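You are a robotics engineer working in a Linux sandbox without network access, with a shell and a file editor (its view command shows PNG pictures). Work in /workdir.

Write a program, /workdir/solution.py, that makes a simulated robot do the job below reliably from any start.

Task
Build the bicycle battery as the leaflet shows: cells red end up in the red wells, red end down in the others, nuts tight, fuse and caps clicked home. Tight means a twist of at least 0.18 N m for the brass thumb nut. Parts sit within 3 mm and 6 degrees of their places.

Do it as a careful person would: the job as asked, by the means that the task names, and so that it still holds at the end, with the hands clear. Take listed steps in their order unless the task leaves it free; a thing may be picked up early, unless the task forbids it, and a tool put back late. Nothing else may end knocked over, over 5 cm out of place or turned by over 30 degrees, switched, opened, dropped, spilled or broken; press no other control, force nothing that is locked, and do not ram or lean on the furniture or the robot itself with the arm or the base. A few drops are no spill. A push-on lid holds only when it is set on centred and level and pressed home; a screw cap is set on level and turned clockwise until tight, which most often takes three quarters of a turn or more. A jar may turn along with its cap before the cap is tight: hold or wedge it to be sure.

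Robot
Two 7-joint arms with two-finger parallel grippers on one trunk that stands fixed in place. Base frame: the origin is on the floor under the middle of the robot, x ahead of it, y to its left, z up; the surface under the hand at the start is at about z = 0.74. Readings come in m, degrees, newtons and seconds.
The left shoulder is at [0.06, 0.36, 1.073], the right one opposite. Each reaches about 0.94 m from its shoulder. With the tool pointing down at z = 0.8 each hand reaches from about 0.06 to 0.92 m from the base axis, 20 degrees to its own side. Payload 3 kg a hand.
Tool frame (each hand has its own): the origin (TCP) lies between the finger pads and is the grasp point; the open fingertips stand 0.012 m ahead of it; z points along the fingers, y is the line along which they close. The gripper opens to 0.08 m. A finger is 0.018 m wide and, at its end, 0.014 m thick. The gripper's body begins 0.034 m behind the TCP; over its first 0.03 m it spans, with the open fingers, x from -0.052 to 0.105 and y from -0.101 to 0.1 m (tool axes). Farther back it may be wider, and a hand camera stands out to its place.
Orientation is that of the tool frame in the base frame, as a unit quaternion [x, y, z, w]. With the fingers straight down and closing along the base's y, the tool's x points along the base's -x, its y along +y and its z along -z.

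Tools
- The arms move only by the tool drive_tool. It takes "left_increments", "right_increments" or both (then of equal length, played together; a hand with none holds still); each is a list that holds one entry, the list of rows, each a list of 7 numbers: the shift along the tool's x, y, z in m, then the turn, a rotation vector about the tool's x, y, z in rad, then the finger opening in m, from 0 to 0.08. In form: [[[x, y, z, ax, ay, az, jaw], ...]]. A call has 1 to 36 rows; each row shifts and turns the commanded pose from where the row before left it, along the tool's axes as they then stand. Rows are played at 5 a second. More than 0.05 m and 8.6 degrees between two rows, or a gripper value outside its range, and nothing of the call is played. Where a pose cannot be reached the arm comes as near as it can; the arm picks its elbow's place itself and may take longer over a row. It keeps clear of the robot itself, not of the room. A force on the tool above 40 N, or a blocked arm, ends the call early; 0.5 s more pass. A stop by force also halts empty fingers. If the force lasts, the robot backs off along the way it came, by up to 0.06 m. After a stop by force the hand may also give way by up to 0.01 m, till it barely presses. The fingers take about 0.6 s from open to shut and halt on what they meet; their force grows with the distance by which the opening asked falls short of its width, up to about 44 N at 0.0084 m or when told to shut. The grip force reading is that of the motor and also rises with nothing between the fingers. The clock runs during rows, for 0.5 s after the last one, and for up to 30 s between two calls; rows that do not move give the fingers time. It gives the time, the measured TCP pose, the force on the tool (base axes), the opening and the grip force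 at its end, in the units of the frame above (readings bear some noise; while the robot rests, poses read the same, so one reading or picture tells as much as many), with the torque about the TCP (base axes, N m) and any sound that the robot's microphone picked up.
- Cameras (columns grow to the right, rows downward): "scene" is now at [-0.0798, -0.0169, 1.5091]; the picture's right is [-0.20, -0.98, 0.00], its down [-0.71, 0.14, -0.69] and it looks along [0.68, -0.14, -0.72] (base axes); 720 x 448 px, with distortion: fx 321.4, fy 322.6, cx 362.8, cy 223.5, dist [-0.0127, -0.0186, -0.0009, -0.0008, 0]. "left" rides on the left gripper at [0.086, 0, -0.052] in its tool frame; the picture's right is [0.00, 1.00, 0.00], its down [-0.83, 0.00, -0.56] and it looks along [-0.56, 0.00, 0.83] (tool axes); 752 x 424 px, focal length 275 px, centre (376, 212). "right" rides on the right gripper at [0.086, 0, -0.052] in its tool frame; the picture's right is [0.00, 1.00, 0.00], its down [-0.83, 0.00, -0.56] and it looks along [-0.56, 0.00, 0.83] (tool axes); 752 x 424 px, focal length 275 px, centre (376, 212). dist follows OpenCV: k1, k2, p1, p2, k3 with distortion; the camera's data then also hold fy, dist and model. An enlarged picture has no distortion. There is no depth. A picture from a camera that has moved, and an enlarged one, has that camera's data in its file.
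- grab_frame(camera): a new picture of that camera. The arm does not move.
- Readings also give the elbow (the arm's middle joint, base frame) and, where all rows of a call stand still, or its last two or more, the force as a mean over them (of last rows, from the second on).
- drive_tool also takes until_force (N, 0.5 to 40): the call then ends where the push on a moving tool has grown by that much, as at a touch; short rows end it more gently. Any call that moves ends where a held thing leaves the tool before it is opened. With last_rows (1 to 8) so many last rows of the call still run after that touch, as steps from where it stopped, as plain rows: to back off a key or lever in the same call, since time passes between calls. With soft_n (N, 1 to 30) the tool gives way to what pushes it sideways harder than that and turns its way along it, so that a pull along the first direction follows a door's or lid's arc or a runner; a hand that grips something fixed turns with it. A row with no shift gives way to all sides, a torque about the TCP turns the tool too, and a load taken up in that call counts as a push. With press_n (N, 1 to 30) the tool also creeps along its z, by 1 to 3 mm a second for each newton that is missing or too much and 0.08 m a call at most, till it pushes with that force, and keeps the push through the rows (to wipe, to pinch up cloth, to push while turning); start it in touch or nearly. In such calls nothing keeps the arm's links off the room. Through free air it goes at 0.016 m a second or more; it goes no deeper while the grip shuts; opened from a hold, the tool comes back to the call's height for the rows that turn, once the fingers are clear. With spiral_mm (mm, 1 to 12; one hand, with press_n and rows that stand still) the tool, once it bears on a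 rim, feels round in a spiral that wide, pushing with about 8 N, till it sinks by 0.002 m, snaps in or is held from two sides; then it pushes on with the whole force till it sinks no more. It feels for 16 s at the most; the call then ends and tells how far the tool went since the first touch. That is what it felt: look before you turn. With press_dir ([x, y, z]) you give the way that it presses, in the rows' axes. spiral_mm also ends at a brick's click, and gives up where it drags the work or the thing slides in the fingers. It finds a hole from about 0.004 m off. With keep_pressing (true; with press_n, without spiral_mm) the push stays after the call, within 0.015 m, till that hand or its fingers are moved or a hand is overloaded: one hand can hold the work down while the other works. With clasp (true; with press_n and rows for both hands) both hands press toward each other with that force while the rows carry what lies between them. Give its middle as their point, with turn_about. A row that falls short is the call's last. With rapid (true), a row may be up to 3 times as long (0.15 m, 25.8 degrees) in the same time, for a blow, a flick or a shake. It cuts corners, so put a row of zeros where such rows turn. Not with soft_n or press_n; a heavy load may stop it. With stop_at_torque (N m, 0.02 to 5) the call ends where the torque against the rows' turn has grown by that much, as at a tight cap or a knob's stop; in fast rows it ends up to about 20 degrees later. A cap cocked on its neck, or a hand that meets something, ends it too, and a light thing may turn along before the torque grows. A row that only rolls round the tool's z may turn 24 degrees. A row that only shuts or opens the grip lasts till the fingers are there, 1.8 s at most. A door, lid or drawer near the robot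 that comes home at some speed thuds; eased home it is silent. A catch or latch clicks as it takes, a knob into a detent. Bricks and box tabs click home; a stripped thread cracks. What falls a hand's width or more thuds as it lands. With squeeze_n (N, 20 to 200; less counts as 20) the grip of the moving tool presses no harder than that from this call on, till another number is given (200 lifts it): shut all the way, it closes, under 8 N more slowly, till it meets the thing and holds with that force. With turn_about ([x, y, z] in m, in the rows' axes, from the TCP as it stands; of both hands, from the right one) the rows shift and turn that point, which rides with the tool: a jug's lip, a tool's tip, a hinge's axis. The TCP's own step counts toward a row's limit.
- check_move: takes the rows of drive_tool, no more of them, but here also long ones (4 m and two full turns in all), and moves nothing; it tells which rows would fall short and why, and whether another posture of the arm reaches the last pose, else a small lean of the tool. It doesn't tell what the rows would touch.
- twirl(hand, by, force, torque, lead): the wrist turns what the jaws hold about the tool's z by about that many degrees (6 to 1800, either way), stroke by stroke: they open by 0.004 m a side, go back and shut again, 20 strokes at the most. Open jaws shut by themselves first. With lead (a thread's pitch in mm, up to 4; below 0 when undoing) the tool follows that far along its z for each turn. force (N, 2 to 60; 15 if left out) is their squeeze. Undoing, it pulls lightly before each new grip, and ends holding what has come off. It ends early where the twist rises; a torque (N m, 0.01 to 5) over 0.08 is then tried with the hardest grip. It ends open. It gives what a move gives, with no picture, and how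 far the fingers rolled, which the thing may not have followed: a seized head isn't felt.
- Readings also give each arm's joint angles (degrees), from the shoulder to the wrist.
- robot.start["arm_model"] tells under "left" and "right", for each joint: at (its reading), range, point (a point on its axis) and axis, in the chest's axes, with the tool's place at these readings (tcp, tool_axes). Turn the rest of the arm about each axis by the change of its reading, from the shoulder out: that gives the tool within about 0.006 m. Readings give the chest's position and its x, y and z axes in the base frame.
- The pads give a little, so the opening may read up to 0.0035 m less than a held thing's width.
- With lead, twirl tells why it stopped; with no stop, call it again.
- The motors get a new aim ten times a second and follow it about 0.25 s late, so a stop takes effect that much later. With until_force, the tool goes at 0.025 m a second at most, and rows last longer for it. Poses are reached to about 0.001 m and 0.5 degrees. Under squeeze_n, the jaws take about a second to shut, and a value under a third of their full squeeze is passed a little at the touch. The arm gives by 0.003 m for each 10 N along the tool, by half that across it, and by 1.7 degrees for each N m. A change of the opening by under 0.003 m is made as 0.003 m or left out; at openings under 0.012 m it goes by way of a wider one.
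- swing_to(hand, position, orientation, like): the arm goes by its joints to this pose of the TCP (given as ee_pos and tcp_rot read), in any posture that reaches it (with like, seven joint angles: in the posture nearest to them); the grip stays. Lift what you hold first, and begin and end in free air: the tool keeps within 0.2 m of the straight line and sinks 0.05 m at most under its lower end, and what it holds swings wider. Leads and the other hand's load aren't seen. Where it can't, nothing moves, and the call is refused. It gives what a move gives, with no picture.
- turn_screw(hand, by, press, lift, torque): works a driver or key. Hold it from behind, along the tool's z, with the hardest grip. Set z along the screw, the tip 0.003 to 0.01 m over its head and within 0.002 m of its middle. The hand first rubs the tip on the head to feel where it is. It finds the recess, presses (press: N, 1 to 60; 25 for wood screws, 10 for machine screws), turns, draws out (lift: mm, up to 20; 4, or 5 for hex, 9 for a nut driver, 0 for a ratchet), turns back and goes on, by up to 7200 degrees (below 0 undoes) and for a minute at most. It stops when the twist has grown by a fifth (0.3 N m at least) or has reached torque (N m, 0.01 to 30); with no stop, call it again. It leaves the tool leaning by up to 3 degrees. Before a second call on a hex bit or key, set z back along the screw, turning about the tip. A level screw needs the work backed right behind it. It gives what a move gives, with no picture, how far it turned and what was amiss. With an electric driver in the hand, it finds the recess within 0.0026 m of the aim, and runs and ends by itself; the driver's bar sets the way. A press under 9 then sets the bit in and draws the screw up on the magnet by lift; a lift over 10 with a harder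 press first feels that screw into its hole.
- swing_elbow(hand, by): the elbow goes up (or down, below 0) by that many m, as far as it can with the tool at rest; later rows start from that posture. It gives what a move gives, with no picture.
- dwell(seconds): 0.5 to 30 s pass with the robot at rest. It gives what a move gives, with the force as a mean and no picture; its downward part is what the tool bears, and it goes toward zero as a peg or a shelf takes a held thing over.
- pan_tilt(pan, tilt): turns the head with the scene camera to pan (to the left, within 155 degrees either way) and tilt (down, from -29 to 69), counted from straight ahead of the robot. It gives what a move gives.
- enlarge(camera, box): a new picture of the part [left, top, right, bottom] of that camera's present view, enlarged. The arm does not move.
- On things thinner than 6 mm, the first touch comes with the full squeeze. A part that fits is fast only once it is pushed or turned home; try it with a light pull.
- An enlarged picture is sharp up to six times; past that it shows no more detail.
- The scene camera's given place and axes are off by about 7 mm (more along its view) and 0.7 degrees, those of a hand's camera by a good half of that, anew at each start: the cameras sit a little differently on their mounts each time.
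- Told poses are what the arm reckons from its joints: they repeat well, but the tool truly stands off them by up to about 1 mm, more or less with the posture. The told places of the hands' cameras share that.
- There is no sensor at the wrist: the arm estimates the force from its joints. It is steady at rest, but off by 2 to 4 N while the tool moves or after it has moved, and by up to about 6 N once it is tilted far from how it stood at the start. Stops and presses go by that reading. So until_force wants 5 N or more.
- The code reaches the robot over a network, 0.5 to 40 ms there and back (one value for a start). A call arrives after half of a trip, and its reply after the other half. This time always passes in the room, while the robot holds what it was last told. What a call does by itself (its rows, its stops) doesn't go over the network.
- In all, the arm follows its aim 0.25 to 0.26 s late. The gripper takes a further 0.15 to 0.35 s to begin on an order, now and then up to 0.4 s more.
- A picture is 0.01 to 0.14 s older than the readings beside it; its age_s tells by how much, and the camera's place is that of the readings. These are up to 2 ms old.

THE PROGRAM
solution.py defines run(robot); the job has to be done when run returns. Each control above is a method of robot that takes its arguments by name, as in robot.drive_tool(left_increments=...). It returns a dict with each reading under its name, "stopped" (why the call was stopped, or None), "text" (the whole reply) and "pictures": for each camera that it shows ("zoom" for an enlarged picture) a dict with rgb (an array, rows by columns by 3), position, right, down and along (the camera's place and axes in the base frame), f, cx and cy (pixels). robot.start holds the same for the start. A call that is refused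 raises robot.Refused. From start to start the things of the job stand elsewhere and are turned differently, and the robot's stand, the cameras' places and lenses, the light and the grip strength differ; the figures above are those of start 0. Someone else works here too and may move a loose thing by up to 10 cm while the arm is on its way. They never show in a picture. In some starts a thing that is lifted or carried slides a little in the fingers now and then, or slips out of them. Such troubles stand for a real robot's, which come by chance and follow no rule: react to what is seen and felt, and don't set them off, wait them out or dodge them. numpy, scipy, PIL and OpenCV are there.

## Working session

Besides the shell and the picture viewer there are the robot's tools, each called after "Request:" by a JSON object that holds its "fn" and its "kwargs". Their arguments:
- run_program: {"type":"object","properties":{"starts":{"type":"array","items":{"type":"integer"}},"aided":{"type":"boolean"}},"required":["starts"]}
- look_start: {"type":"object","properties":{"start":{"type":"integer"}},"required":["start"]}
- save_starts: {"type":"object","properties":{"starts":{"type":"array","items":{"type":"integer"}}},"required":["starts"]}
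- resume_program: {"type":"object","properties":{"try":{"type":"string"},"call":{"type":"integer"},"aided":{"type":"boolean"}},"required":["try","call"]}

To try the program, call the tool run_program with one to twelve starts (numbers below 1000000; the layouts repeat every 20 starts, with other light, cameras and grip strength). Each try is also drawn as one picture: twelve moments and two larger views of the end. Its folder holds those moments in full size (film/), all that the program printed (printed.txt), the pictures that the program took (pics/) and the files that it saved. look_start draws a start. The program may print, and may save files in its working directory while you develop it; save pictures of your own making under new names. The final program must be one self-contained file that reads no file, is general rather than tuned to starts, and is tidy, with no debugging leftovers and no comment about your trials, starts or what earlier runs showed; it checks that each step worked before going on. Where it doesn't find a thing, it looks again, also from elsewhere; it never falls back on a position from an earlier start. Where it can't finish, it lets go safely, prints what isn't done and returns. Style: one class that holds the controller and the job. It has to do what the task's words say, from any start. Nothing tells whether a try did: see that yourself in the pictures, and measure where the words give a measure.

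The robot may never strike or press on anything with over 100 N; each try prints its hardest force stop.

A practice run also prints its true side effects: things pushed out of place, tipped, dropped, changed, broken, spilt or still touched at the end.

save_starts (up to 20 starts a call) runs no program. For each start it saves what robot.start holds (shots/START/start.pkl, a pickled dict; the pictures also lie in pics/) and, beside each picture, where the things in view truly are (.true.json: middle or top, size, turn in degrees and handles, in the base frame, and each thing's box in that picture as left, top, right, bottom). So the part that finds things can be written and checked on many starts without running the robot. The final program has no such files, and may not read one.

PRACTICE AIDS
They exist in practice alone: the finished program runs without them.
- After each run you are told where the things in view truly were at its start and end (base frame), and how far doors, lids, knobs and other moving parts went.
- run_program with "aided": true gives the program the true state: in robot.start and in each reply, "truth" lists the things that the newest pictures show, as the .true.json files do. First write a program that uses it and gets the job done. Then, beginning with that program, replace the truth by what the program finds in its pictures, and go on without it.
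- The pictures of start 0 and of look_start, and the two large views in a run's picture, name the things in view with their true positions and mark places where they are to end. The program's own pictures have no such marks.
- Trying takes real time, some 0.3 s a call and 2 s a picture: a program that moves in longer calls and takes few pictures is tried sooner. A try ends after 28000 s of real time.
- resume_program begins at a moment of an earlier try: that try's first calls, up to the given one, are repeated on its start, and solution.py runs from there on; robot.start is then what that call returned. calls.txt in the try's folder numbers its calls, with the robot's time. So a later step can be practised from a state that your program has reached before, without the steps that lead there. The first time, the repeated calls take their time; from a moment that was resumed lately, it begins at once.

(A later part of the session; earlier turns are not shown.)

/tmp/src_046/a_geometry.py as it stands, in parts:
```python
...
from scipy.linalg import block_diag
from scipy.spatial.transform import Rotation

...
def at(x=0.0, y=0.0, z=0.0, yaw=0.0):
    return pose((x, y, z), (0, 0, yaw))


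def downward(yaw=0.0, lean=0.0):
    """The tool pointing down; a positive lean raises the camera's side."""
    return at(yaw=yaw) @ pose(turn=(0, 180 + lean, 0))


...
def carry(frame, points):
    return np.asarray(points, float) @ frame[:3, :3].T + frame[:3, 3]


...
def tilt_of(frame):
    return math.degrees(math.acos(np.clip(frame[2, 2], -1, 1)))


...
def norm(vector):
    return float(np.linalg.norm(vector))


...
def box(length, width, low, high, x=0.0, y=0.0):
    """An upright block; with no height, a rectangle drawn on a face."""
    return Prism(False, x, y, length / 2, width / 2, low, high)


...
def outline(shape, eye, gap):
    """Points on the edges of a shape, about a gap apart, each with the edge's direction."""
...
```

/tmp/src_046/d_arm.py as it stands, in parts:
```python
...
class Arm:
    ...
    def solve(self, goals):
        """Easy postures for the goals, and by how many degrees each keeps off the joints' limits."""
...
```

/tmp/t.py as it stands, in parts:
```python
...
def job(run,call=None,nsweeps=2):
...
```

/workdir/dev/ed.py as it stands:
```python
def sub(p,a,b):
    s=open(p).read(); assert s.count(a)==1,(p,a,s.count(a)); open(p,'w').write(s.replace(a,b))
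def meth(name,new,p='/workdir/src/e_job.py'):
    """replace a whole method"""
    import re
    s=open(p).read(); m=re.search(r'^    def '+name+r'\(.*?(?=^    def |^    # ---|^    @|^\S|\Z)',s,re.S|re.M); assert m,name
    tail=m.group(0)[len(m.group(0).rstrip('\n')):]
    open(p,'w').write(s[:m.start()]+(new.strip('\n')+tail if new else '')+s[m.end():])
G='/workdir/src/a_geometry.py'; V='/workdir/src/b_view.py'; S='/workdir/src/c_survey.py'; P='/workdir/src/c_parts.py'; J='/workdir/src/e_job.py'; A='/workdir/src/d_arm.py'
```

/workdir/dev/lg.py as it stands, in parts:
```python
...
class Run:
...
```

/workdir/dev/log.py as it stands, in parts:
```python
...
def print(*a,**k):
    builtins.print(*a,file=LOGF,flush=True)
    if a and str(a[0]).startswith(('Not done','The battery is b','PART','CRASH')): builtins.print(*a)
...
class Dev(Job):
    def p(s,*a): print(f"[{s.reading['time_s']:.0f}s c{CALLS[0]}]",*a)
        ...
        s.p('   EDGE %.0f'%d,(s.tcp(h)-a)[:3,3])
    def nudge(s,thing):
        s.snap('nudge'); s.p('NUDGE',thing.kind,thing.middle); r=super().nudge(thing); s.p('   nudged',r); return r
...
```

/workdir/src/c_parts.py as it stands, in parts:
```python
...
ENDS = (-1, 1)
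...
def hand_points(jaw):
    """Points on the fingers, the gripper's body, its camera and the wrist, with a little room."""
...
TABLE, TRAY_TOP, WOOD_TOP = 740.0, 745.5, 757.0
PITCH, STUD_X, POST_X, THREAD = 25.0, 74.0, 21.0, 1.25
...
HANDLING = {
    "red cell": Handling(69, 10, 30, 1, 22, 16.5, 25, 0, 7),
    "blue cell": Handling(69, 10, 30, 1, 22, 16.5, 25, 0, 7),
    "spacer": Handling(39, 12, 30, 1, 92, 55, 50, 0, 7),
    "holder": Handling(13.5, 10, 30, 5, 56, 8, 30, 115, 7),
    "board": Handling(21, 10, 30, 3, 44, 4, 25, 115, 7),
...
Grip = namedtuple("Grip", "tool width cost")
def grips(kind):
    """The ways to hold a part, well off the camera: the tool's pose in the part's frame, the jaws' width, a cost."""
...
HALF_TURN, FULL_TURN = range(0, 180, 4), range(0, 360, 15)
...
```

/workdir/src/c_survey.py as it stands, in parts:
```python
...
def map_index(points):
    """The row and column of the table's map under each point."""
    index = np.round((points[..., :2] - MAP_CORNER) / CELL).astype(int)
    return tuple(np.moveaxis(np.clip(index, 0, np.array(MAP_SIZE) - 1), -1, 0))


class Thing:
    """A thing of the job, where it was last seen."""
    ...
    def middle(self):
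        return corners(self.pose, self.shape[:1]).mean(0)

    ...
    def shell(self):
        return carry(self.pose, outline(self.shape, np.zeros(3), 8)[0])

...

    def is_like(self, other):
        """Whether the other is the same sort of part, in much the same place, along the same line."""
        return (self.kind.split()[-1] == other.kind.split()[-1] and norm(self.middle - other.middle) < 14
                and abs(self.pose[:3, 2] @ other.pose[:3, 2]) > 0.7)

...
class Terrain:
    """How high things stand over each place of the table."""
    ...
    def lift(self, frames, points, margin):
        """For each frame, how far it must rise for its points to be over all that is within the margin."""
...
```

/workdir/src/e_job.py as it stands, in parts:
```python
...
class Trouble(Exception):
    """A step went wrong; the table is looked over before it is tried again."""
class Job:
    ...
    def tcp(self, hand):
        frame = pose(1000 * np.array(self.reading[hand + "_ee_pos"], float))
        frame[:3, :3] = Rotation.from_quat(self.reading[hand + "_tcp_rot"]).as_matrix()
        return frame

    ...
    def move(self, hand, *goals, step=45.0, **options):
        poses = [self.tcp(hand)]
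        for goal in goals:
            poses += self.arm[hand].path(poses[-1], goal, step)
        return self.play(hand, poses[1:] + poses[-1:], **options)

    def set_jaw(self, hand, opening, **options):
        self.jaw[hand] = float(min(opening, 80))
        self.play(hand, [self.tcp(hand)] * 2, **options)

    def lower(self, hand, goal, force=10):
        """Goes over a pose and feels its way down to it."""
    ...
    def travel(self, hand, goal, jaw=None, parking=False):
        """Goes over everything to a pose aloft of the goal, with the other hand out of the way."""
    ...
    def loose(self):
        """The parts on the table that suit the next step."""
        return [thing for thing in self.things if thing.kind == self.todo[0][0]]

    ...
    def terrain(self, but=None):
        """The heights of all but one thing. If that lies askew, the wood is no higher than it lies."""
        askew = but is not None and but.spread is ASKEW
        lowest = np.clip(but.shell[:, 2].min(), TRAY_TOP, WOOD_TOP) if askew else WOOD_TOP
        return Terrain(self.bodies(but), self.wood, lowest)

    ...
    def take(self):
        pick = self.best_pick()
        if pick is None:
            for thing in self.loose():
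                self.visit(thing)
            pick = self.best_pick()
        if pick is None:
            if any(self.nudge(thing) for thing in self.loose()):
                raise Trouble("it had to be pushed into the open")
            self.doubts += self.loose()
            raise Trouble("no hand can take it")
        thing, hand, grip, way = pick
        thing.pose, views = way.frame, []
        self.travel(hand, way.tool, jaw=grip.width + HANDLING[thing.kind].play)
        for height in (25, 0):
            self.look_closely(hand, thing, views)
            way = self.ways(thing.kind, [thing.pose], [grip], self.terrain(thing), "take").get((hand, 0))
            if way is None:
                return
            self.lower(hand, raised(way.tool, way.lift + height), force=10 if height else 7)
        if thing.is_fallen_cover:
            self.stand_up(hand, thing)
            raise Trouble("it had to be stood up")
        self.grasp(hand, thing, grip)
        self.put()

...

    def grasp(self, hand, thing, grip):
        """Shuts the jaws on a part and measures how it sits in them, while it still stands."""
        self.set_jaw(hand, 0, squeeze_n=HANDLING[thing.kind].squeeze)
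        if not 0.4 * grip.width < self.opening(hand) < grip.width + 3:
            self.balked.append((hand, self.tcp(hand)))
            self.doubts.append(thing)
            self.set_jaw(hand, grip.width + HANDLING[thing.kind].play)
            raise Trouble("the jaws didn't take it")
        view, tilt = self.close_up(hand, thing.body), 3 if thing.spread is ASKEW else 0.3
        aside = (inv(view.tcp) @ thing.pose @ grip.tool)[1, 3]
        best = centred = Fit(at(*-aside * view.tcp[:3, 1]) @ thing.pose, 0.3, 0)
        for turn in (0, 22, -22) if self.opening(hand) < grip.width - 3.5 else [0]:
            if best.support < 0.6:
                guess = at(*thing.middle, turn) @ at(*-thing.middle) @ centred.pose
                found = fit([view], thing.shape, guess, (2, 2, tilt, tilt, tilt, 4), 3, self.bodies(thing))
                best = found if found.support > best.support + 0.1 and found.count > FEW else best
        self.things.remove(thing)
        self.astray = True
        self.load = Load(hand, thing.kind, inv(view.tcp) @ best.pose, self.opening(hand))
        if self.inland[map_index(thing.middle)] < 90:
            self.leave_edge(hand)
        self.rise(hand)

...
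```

View /workdir/v/a.png

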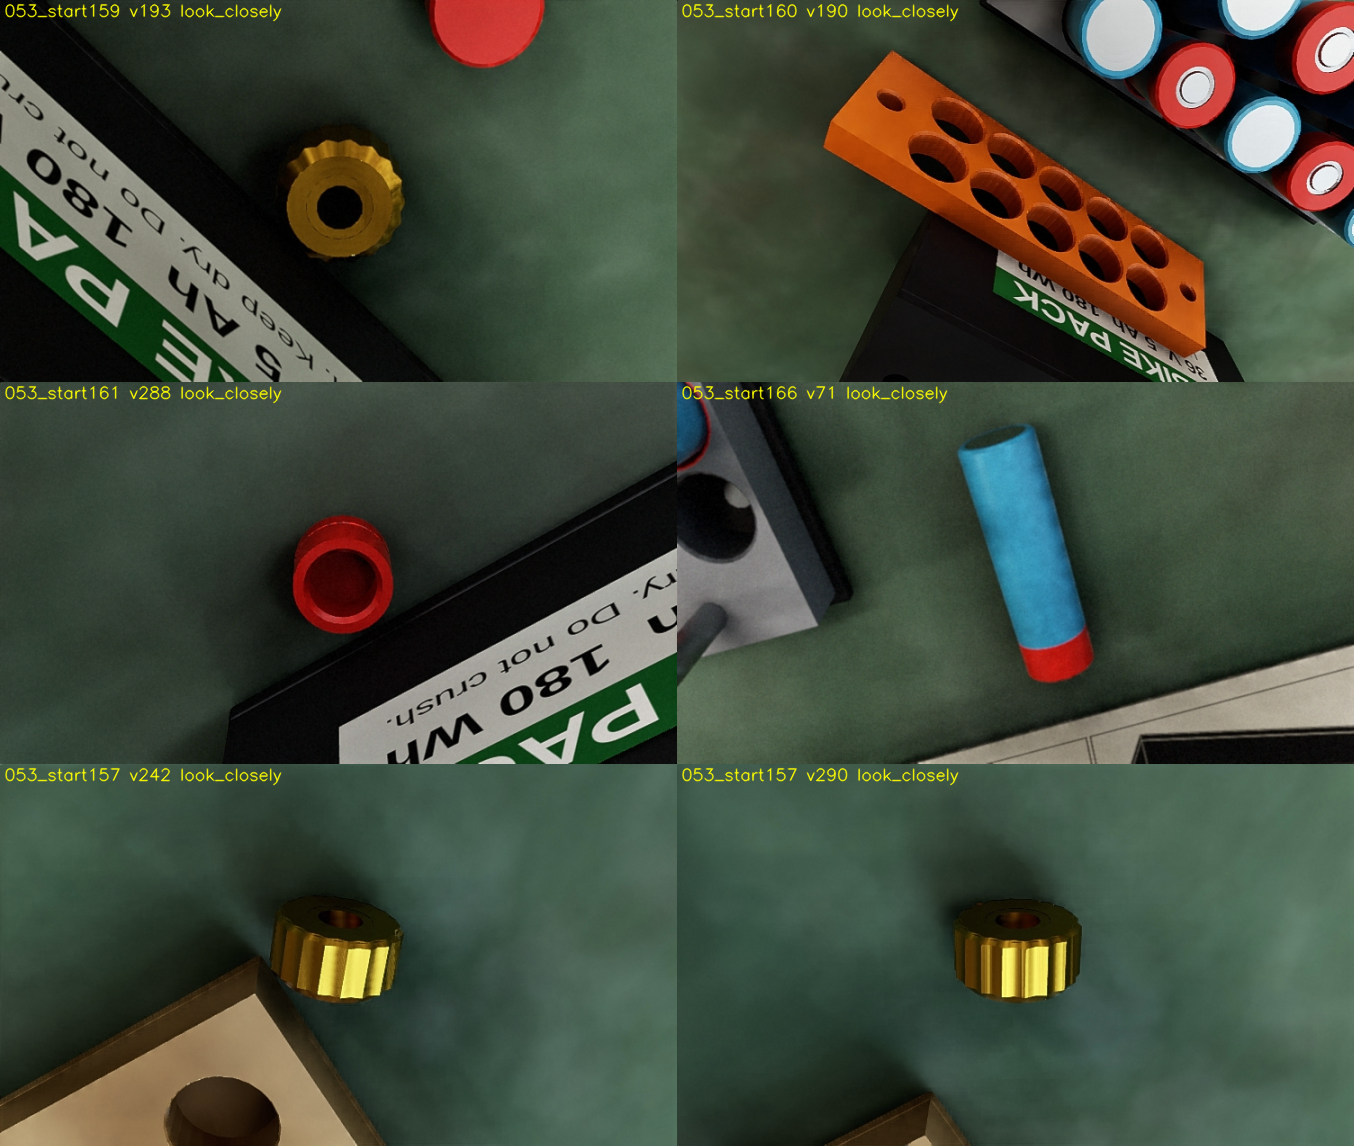

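```bash
cd /workdir; cat > /tmp/e.py <<'E'
exec(open('/workdir/dev/ed.py').read())
sub(J,'''                raise Trouble("it had to be pushed into the open")
''','''                raise Trouble("it had to be pushed into the open")
            if any(self.make_room(thing) for thing in self.loose()):
                raise Trouble("there was no room around it")
''')
sub(J,'''    def grasp(self, hand, thing, grip):
''','''    def slides(self, thing):
        """Ways to slide the battery or its loose cover off a part: cost, what, its shift, the hand, grip and way."""
        battery, grip = Thing("base", self.base, shape=self.battery()), grips("cover")[0]
        covers = [one for one in self.things if one.kind == "cover" and one is not thing and tilt_of(one.pose) < 5]
        for one in [battery, *covers]:
            if thing.gap_to(one.shell) > 70:
                continue
            frame, holds = one.pose, [grip]
            if one is battery and any(kind == "cover" for kind, _ in self.built):
                frame = frame @ dict(self.built)["cover"]
            elif one is battery:
                frame = min((frame @ at(e * STUD_X) for e in ENDS), key=lambda stud: norm(stud[:3, 3] - thing.middle))
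                holds = [Grip(at(z=106) @ downward(yaw), 8, 0) for yaw in (0, 90)]
            ways = self.ways("cover", [frame, frame @ at(yaw=180)], holds, self.terrain(), "take")
            around = Terrain([other.body for other in [battery, *self.things] if other is not one], self.wood, WOOD_TOP)
            core = carry(one.pose, outline([box(172, 54, 3, 100)], np.zeros(3), 4)[0])
            for yaw, ((hand, index), way) in product(FULL_TURN, ways.items()):
                for far in range(10, 121, 10):
                    shift = at(*at(yaw=yaw)[:2, 0] * far)
                    if (around.lift([shift], core, 0 if far < 30 else 5)[0] > 0 
                            or around.lift([shift @ way.tool], hand_points(80), 5)[0] > 0
                            or self.inland[map_index(carry(shift, core))].min() < 20):
                        break
                    gain = min(thing.gap_to(carry(shift, one.shell)), 80) - thing.gap_to(one.shell)
                    if gain > 20:
                        yield way.cost + far / 2 - gain, one, shift, hand, holds[index], way

    def make_room(self, thing):
        """Slides the battery or its loose cover away from a part. Tells whether there was a way to."""
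        for _, one, shift, hand, grip, way in sorted(self.slides(thing), key=lambda slide: slide[0]):
            if self.arm[hand].solve([shift @ way.tool])[1][0] > 6:
                self.travel(hand, way.tool, jaw=grip.width + HANDLING["cover"].play)
                self.lower(hand, way.tool)
                self.set_jaw(hand, 0, squeeze_n=40)
                self.move(hand, shift @ self.tcp(hand), step=5, until_force=20)
                self.set_jaw(hand, grip.width + HANDLING["cover"].play)
                one.pose = shift @ one.pose
                self.base = one.pose if one.kind == "base" else self.base
                return True
        return False

    def grasp(self, hand, thing, grip):
''')
sub(S,'''    def is_like(self, other):
''','''    def gap_to(self, points):
        """How far it is from the nearest of these points, seen from above."""
        return cdist(self.shell[:, :2], points[:, :2]).min()

    def is_like(self, other):
''')
sub(G,"from scipy.spatial.transform","from scipy.spatial.distance import cdist\nfrom scipy.spatial.transform")
sub('/workdir/dev/log.py',"    def nudge(s,thing):","""    def make_room(s,thing):
        b=s.base; s.p('ROOM',thing.kind,thing.middle); r=super().make_room(thing); s.p('   slid',r,(s.base-b)[:2,3]); return r
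    def nudge(s,thing):""")
E
python3 /tmp/e.py; ./mk; sed -n 1,18p src/a_geometry.py; sed -n 109,139p src/a_geometry.py; cp dev/oj.py /tmp/t.py; cat >> /tmp/t.py <<'E'
for run,c in (('053_start159',550),('053_start160',428),('053_start161',742),('053_start166',161)):
    j=job(run,c); t=time.time(); th=j.loose()[0]; S=sorted(j.slides(th),key=lambda s:s[0])
    print(run,th.middle.round(),len(S),'%.1fs'%(time.time()-t),[(round(s[0]),s[1].kind,s[2][:2,3].round().tolist(),s[3]) for s in S[:4]])
    print([(c,t) for c,t,b in Run(run).states if t in('identify','nudge')][-14:])
E
python3 /tmp/t.py
```

```text
"""Builds the bicycle battery as the leaflet shows it.

Lengths are in mm and angles in degrees. A pose is a 4 x 4 matrix. A part's frame lies in the
middle of its underside, with z up and x along its length.
"""
import math
from collections import Counter, namedtuple
from contextlib import suppress
from itertools import islice, product

import cv2
import numpy as np
from scipy.linalg import block_diag
from scipy.spatial.distance import cdist
from scipy.spatial.transform import Rotation

# ---------------------------------------------------------------------------------------- poses


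def outline(shape, eye, gap):
    """Points on the edges of a shape, about a gap apart, each with the edge's direction."""
    edges = []

    def line(a, b):
        a, b = np.array(a, float), np.array(b, float)
        count = max(2, round(norm(b - a) / gap))
        share = (np.arange(count)[:, None] + 0.5) / count
        edges.append(np.c_[a + share * (b - a), np.tile((b - a) / norm(b - a), (count, 1))])

    for p in shape:
        if p.round:
            angle = np.linspace(0, 2 * math.pi, max(12, round(7 * p.half_x / gap)), endpoint=False)
            cos, sin, zero = np.cos(angle), np.sin(angle), 0 * angle
            for z in {p.low, p.high}:
                edges.append(np.c_[p.x + p.half_x * cos, p.y + p.half_x * sin, z + zero, -sin, cos, zero])
            away = math.hypot(eye[0] - p.x, eye[1] - p.y)
            facing = math.atan2(eye[1] - p.y, eye[0] - p.x)
            sides = [facing + s * math.acos(p.half_x / away) for s in (-1, 1) if away > p.half_x]
            corners = [(p.x + p.half_x * math.cos(a), p.y + p.half_x * math.sin(a)) for a in sides]
        else:
            corners = [(p.x + a * p.half_x, p.y + b * p.half_y) for a, b in ((1, 1), (-1, 1), (-1, -1), (1, -1))]
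            for z in {p.low, p.high}:
                for i in range(4):
                    line((*corners[i - 1], z), (*corners[i], z))
        if p.high > p.low:
            for corner in corners:
                line((*corner, p.low), (*corner, p.high))
    edges = np.vstack(edges)
    return edges[:, :3], edges[:, 3:]
053_start159 [505.   6. 746.] 132 3.2s [(-33, 'base', [80.0, 0.0], 'right'), (-33, 'base', [77.0, -21.0], 'right'), (-33, 'base', [80.0, 0.0], 'left'), (-33, 'base', [77.0, -21.0], 'left')]
[(699, 'identify'), (716, 'identify'), (733, 'identify'), (735, 'nudge'), (755, 'identify'), (772, 'identify'), (791, 'identify'), (810, 'identify'), (816, 'nudge'), (838, 'identify'), (855, 'identify'), (872, 'identify'), (891, 'identify'), (900, 'nudge')]
053_start160 [ 709. -246.  767.] 101 2.6s [(-22, 'cover', [49.0, -49.0], 'right'), (-20, 'cover', [50.0, -87.0], 'right'), (-20, 'cover', [55.0, -95.0], 'right'), (-19, 'cover', [48.0, -13.0], 'right')]
[(20, 'identify'), (43, 'identify'), (173, 'identify'), (299, 'identify'), (397, 'identify'), (408, 'nudge'), (426, 'identify'), (428, 'nudge'), (448, 'identify'), (452, 'nudge'), (470, 'identify'), (490, 'identify')]
053_start161 [ 607. -209.  748.] 130 3.3s [(-32, 'base', [49.0, 49.0], 'left'), (-31, 'base', [40.0, 69.0], 'left'), (-31, 'base', [49.0, 49.0], 'right'), (-30, 'base', [40.0, 69.0], 'right')]
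[(433, 'identify'), (731, 'identify'), (742, 'nudge'), (762, 'identify'), (764, 'nudge'), (782, 'identify'), (784, 'nudge'), (802, 'identify'), (804, 'nudge'), (822, 'identify'), (824, 'nudge'), (844, 'identify'), (848, 'nudge'), (866, 'identify')]
053_start166 [770.  24. 753.] 316 3.1s [(-11, 'base', [-8.0, -29.0], 'right'), (-11, 'base', [-20.0, -35.0], 'right'), (-11, 'base', [-10.0, -39.0], 'right'), (-11, 'base', [-0.0, -40.0], 'right')]
[(290, 'identify'), (292, 'nudge'), (309, 'identify'), (326, 'identify'), (328, 'nudge'), (345, 'identify'), (362, 'identify'), (379, 'identify'), (396, 'identify'), (402, 'nudge'), (420, 'identify'), (437, 'identify'), (454, 'identify'), (471, 'identify')]
```

```bash
cd /workdir && ls && ls src dev && wc -l src/*.py && awk 'length>120' src/*.py; grep -n ' $' src/*.py; cat mk; ls runs | tail -15
```

```text
__pycache__
dev
log.txt
mk
pics
runs
shots
solution.py
src
start0
v
dev:
ann.py
br
cal.py
col.py
crops.py
drop.py
drops.py
dry.py
e1.py
e2.py
e3.py
e4.py
e5.py
ed.py
fa.py
fd.py
geo.py
lg.py
lib0.py
log.py
m_base.py
m_parts.py
mont.py
mos.py
nuts
oj.py
paint.py
part.py
rd.py
reg.py
scatter.py
shapefit.py
show.py
src_old
stats.py
sv.py
why.py
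x0.py
x1.py
x2.py
x3.py
x4.py
x5.py
x6.py
x_slot.py

src:
a_geometry.py
b_view.py
c_parts.py
c_survey.py
d_arm.py
e_job.py
  169 src/a_geometry.py
  129 src/b_view.py
  258 src/c_parts.py
  254 src/c_survey.py
   84 src/d_arm.py
  908 src/e_job.py
 1802 total
src/e_job.py:569:                    if (around.lift([shift], core, 0 if far < 30 else 5)[0] > 0 
#!/bin/bash
cd /workdir; cat src/*.py "$@" > solution.py; python3 -m py_compile solution.py
052_start158
052_start163
052_start165
053_start156
053_start157
053_start159
053_start160
053_start161
053_start162
053_start164
053_start166
053_start167
053_start170
053_start174
053_start183
```

```bash
cd /workdir && cat dev/log.py && cat dev/lg.py && cat dev/oj.py && cat dev/ed.py
```

```text
import pickle, sys, time, traceback, builtins
LOGF=open('log.txt','w')
def print(*a,**k):
    builtins.print(*a,file=LOGF,flush=True)
    if a and str(a[0]).startswith(('Not done','The battery is b','PART','CRASH')): builtins.print(*a)
np.set_printoptions(precision=2, suppress=True, linewidth=220)
LENS = np.array([[0, -0.8290, -0.5592, 86], [1, 0, 0, 0], [0, -0.5592, 0.8290, -52], [0, 0, 0, 1]])
LOG={'views':[],'fits':[],'states':[]}; CALLS=[0]; QUIET=[False]
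_fit=fit
def fit(views,shape,guess,spread,reach,bodies=(),axes=np.eye(4),mount_spread=None):
    r=_fit(views,shape,guess,spread,reach,bodies,axes,mount_spread)
    if not QUIET[0]:
        f=sys._getframe(1)
        while f.f_code.co_name in('locate','best_of','<listcomp>','<genexpr>') or f.f_code.co_name=='fit_mount': f=f.f_back
        LOG['fits'].append(dict(tag=f.f_code.co_name,views=[v.n for v in views],shape=[tuple(p) for p in shape],guess=guess,pose=r.pose,support=r.support,count=r.count,spread=tuple(spread),reach=reach,axes=axes,mount=views[0].mount,bodies=[(a,[tuple(p) for p in b]) for a,b in bodies]))
        d=twist(inv(guess)@r.pose)
        print(f"      fit#{len(LOG['fits'])-1} {f.f_code.co_name} v{views[-1].n} s={r.support:.2f} n={r.count} d={r.pose[:3,3]-guess[:3,3]} r={d[3:]}")
    return r
class Counting:
    def __init__(s,r): s.r=r; s.start=r.start; s.Refused=r.Refused; CALLS[0]=CALL0
    def __getattr__(s,n):
        def call(**k):
            CALLS[0]+=1
            try: return getattr(s.r,n)(**k)
            except s.Refused as e: print('   REFUSED',n,e); raise
        return call
KEEP=('mount','calibrated','out','base','wood','free','jaw','inland')
class Dev(Job):
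    def p(s,*a): print(f"[{s.reading['time_s']:.0f}s c{CALLS[0]}]",*a)
    def picture(s,hand,window=None):
        v=super().picture(hand,window); v.n=len(LOG['views']); d=dict(v.__dict__)
        d['rgb']=cv2.imencode('.jpg',v.rgb.astype(np.uint8),[cv2.IMWRITE_JPEG_QUALITY,96,cv2.IMWRITE_JPEG_SAMPLING_FACTOR,cv2.IMWRITE_JPEG_SAMPLING_FACTOR_444])[1]; d['call']=CALLS[0]; d['tag']=sys._getframe(2).f_code.co_name
        LOG['views'].append(d); return v
    def note(s,reply):
        super().note(reply)
        t=[l for l in reply['text'].split('\n') if l and not l.startswith(('left_','right_','chest','head','time_s','right joints','left joints','stopped in row','stops so far'))]
        if t: print('      >>',[l[:200] for l in t])
    def play(s,h,poses,**k):
        ok=super().play(h,poses,**k); f=sys._getframe(1)
        while f.f_code.co_name in('move','roll','set_jaw'): f=f.f_back
        if not ok or k: print(f"      play c{CALLS[0]} {f.f_code.co_name} {h} ok={ok} {k} z={s.tcp(h)[2,3]:.1f} err={s.tcp(h)[:3,3]-poses[-1][:3,3]} rot={twist(inv(poses[-1])@s.tcp(h))[3:]} F={s.reading[h+'_contact_force']} T={s.reading[h+'_ft_torque']} jaw={s.opening(h):.1f}/{s.reading[h+'_gripper_force']:.0f}N {str(s.reading['stopped'])[:90]}")
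        return ok
    def unwind(s,h):
        q=s.reading[h+'_joint angles']; c=CALLS[0]; super().unwind(h)
        if CALLS[0]>c: s.p('   swing',h,q,'->',s.reading[h+'_joint angles'])
    def identify(s):
        QUIET[0]=True; t=time.process_time()
        try: m=super().identify()
        finally: QUIET[0]=False
        s.p(f'identify {time.process_time()-t:.0f}s missing',dict(+m),'base',None if s.base is None else (s.base[:2,3],round(yaw_of(s.base),1)))
        print('      '+' '.join(f"{t.kind[:3]}{t.quality*100:.0f}({t.middle[0]:.0f},{t.middle[1]:.0f})" for t in s.things)); s.snap('identify'); return m
    def calibrate(s):
        super().calibrate(); s.p('calibrated',{h:np.r_[m[:3,3],twist(inv(LENS)@m)[3:]] for h,m in s.mount.items()}); s.snap('calibrated')
    def grasp(s,h,thing,grip):
        s.p('GRASP',thing.kind,h,'at',thing.middle,'tilt %.0f slant %.0f'%(tilt_of(thing.pose),slant_of(s.tcp(h))),'grip',twist(grip.tool)[:3],'q',np.round(s.reading[h+'_joint angles'])); super().grasp(h,thing,grip)
    def insert(s,way,step):
        s.p('INSERT',step[0],step[1][:2,3],'cost %.1f lift %.1f slant %.0f'%(way.cost,way.lift,slant_of(way.tool)),'held',(s.load.pose@at(z=HANDLING[step[0]].height))[:3,3]); super().insert(way,step)
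    def let_go(s):
        l=s.load
        if l: a=np.array(s.reading[l.hand+'_ft_torque'])
        super().let_go()
        if l and l.kind=='nut': print('      >> twist %.2f'%(a[2]-s.reading[l.hand+'_ft_torque'][2]),a-s.reading[l.hand+'_ft_torque'],'yaw %.1f'%yaw_of(s.base))
    def leave_edge(s,h):
        a=s.tcp(h); c=CALLS[0]; super().leave_edge(h); d=s.inland[map_index(a[:3,3])]
        s.p('   EDGE %.0f'%d,(s.tcp(h)-a)[:3,3])
    def make_room(s,thing):
        b=s.base; s.p('ROOM',thing.kind,thing.middle); r=super().make_room(thing); s.p('   slid',r,(s.base-b)[:2,3]); return r
    def nudge(s,thing):
        s.snap('nudge'); s.p('NUDGE',thing.kind,thing.middle); r=super().nudge(thing); s.p('   nudged',r); return r
    def take(s):
        if any(t.spread is ASKEW for t in s.loose()) and 'holder'!=s.todo[0][0]!='board': s.p('STRAYS',[(round(t.quality,2),t.middle.round().tolist(),round(tilt_of(t.pose))) for t in s.loose() if t.spread is ASKEW]); s.snap('stray')
        super().take()
    def set_down(s,*a):
        s.p('SET DOWN',s.load.kind); super().set_down(*a); s.snap('set down')
    def confirm(s,h,step):
        super().confirm(h,step); s.p('DONE' if not s.load else 'TOOK BACK',step[0],len(s.built),'base',s.base[:2,3],round(yaw_of(s.base),1)); s.snap('done '+step[0])
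    def snap(s,tag):
        st={k:getattr(s,k) for k in KEEP}; st.update(things=[(t.kind,t.pose,t.spread is ASKEW) for t in s.things],built=[[x is b for x in STEPS].index(True) for b in s.built],load=s.load and tuple(s.load))
        import zlib
        LOG['states'].append((CALLS[0],tag,zlib.compress(pickle.dumps(st))))
    def restore(s,blob):
        import zlib,base64
        st=pickle.loads(zlib.decompress(base64.b64decode(blob)))
        for k in KEEP: setattr(s,k,st.get(k,np.full(MAP_SIZE,200.)))
        s.things=[Thing(k,p,ASKEW if a else LEVEL) for k,p,a in st['things']]; s.built=[STEPS[i] for i in st['built']]; s.todo=[x for i,x in enumerate(STEPS) if i not in st['built']]
        s.load=st['load'] and Load(*st['load'])
        if abs(s.mount['left'][0,3])<20: s.mount={h:LENS@m for h,m in s.mount.items()}; s.calibrated=False
        first=[True]; survey=s.survey
        def skip():
            if first[0] and (s.loose() or s.load) and not RESURVEY: first[0]=False; s.mapped=True
            else: survey()
        s.survey=skip
TRIES=8; CALL0=0; STATE=None; RESURVEY=False; EXPERIMENT=None
def run(robot):
    j=Dev(Counting(robot)); t=time.time()
    if STATE: j.restore(STATE)
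    try: EXPERIMENT(j) if EXPERIMENT else j.run()
    except Exception: print('CRASH',traceback.format_exc())
    finally: pickle.dump(LOG,open('log.pkl','wb')); j.p('END real %.0fs cpu %.0fs'%(time.time()-t,time.process_time()))
exec(open('/workdir/dev/sv.py').read())
import zlib,base64
class Run:
    def __init__(s,run):
        s.dir=glob.glob(f'/workdir/runs/{run}*')[0]; L=pickle.load(open(s.dir+'/log.pkl','rb')); s.views,s.fits,s.states=L['views'],L['fits'],L['states']
        for f in s.fits: f['shape']=[Prism(*p) for p in f['shape']]; f['bodies']=[(a,[Prism(*p) for p in b]) for a,b in f['bodies']]
    def view(s,n,mount=None):
        d=dict(s.views[n]); d['rgb']=cv2.imdecode(d['rgb'],1); v=mkview(d)
        if mount is not None: v.mount=mount
        if 'told' in d: v.mount=inv(v.tcp)@d['told']@v.mount
        return v
    def fv(s,k): return [s.view(n,s.fits[k]['mount']) for n in s.fits[k]['views']]
    def draw(s,k):
        f=s.fits[k]; v=s.fv(k)[-1]; im=u8(v); _,px,n=v.edges(f['pose'],f['shape'],f['bodies'])
        if len(px):
            off,ok=v.step_near(px,n,3)
            for u,g in zip(px,ok&(abs(off)<1.5)): cv2.circle(im,tuple(np.round(u*16).astype(int)),18,(0,255,255) if g else (255,0,255),-1,cv2.LINE_AA,4)
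        return im
    def show(s,items,cols=2,scale=1):
        mont([u8(s.view(int(k[1:]))) if str(k)[0]=='v' else s.draw(int(k)) for k in items],'/workdir/v/a.png',cols=cols,scale=scale,labels=[k if str(k)[0]=='v' else f"#{k} {s.fits[int(k)]['tag']} {s.fits[int(k)]['support']:.2f}" for k in items])
    def state(s,call): return [b for c,t,b in s.states if c==call][-1]
if __name__=='__main__' and len(sys.argv)>2 and sys.argv[0].endswith('lg.py'):
    R=Run(sys.argv[1])
    if sys.argv[2]=='state': open('/tmp/state.py','w').write('\nSTATE=%r\nCALL0=%s\n'%(base64.b64encode(R.state(int(sys.argv[3]))),sys.argv[3]))
    else: it=sys.argv[2:]; R.show(it,2 if len(it)<=6 else 3,1 if len(it)<=6 else .68)
import sys; sys.argv=['x']; exec(open('/workdir/dev/lg.py').read())
import time
def job(run,call=None,nsweeps=2):
    R=Run(run); c,tag,blob=[s for s in R.states if call is None or s[0]==call][-1]; st=pickle.loads(zlib.decompress(blob))
    j=Job.__new__(Job); j.__dict__.update({k:v for k,v in st.items() if k not in('things','built','load')})
    j.things=[Thing(k,p,ASKEW if a else LEVEL) for k,p,a in st['things']]; j.built=[STEPS[i] for i in st['built']]; j.todo=[x for i,x in enumerate(STEPS) if i not in st['built']]
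    j.load=st['load'] and Load(*st['load']); j.balked=[]; j.doubts=[]
    start=pickle.load(open('/workdir/shots/0/start.pkl','rb')); j.arm={h:Arm(start['arm_model'][h],pose(1000*np.array(start['chest position']))) for h in HANDS}
    N=5 if int(run[:3])<26 else 7
    ns=[n for n,v in enumerate(R.views) if v['call']<=c and v['tag'] in('run','skip','EXPERIMENT')][-N*nsweeps:]
    j.sweeps=[[R.view(n,j.mount[R.views[n]['hand']]) for n in ns[i:i+N]] for i in range(0,len(ns),N)]
    return j
def show(j): print(' '.join(f"{t.kind[:3]}{t.quality*100:.0f}({t.middle[0]:.0f},{t.middle[1]:.0f},{t.middle[2]:.0f},t{tilt_of(t.pose):.0f})" for t in j.things))
def front(j,kind): j.todo=[x for x in j.todo if x[0]==kind]+[x for x in j.todo if x[0]!=kind]
def plan(j,thing):
    t=time.time(); front(j,thing.kind); onward=j.seat_costs(); holds=grips(thing.kind)
    picks=list(j.ways_at(thing.pose,holds,j.terrain(thing),'take').items()); relay=not any(k in onward for k,_ in picks)
    if relay: j.relays(onward)
    tot=[w.cost+onward.get(k,np.inf) for k,w in picks]
    if not picks: return 'NO PICK'
    k,w=picks[np.argmin(tot)]
    return f"{len(picks)} picks, best {min(tot):.0f} {k} slant {slant_of(w.tool):.0f} lift {w.lift:.1f} {'relay' if relay else ''} {time.time()-t:.0f}s"
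def labelim(top,i):
    pal={'table':(0,90,0),'green':(0,255,0),'dark':(30,30,30),'red':(255,0,0),'orange':(255,140,0),'wood':(140,90,40),'brass':None,'yellow':(255,255,0),'blue':(0,120,255),'white':(255,255,255),'grey':(140,140,140)}
    L=top.labels[i]; im=np.full(L.shape+(3,),(90,0,90),np.uint8)
    for n in ['grey','table','dark','green','red','wood','orange','blue','white','yellow']:
        im[L>>list(COLOURS).index(n)&1>0]=pal[n]
    return im
def crops(j,p,r=40,size=240):
    out=[]
    for views in j.sweeps:
        top=TopView(views)
        for i,v in list(enumerate(views))[1:]:
            u=v.project(np.array(p,float))
            if v.inside(u,10):
                h=r*v.f/norm(v.camera[:3,3]-p); M=np.array([[size/2/h,0,size/2-u[0]*size/2/h],[0,size/2/h,size/2-u[1]*size/2/h]])
                out+=[cv2.warpAffine(u8(v),M,(size,size),flags=cv2.INTER_CUBIC),cv2.warpAffine(labelim(top,i),M,(size,size),flags=cv2.INTER_NEAREST)]
    return out
def tmap(j,c,r=200,marks=()):
    T=j.terrain(); h=np.maximum(T.height,j.wood*WOOD_TOP)-TABLE
    im=cv2.applyColorMap(np.uint8(np.clip(np.sqrt(np.maximum(h,0))*20,0,255)),cv2.COLORMAP_TURBO)[...,::-1].copy(); im[(h<=0)&~j.free]=90
    for m in marks: i,k=map_index(np.array(m,float)); cv2.circle(im,(int(k),int(i)),2,(255,255,255),-1)
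    i,k=map_index(np.array(c,float)); n=r//2; im=np.pad(im,((n,n),(n,n),(0,0)))[i:i+2*n,k:k+2*n][::-1,::-1]
    return cv2.resize(im,(380,380),interpolation=cv2.INTER_NEAREST)
def sub(p,a,b):
    s=open(p).read(); assert s.count(a)==1,(p,a,s.count(a)); open(p,'w').write(s.replace(a,b))
def meth(name,new,p='/workdir/src/e_job.py'):
    """replace a whole method"""
    import re
    s=open(p).read(); m=re.search(r'^    def '+name+r'\(.*?(?=^    def |^    # ---|^    @|^\S|\Z)',s,re.S|re.M); assert m,name
    tail=m.group(0)[len(m.group(0).rstrip('\n')):]
    open(p,'w').write(s[:m.start()]+(new.strip('\n')+tail if new else '')+s[m.end():])
G='/workdir/src/a_geometry.py'; V='/workdir/src/b_view.py'; S='/workdir/src/c_survey.py'; P='/workdir/src/c_parts.py'; J='/workdir/src/e_job.py'; A='/workdir/src/d_arm.py'
```

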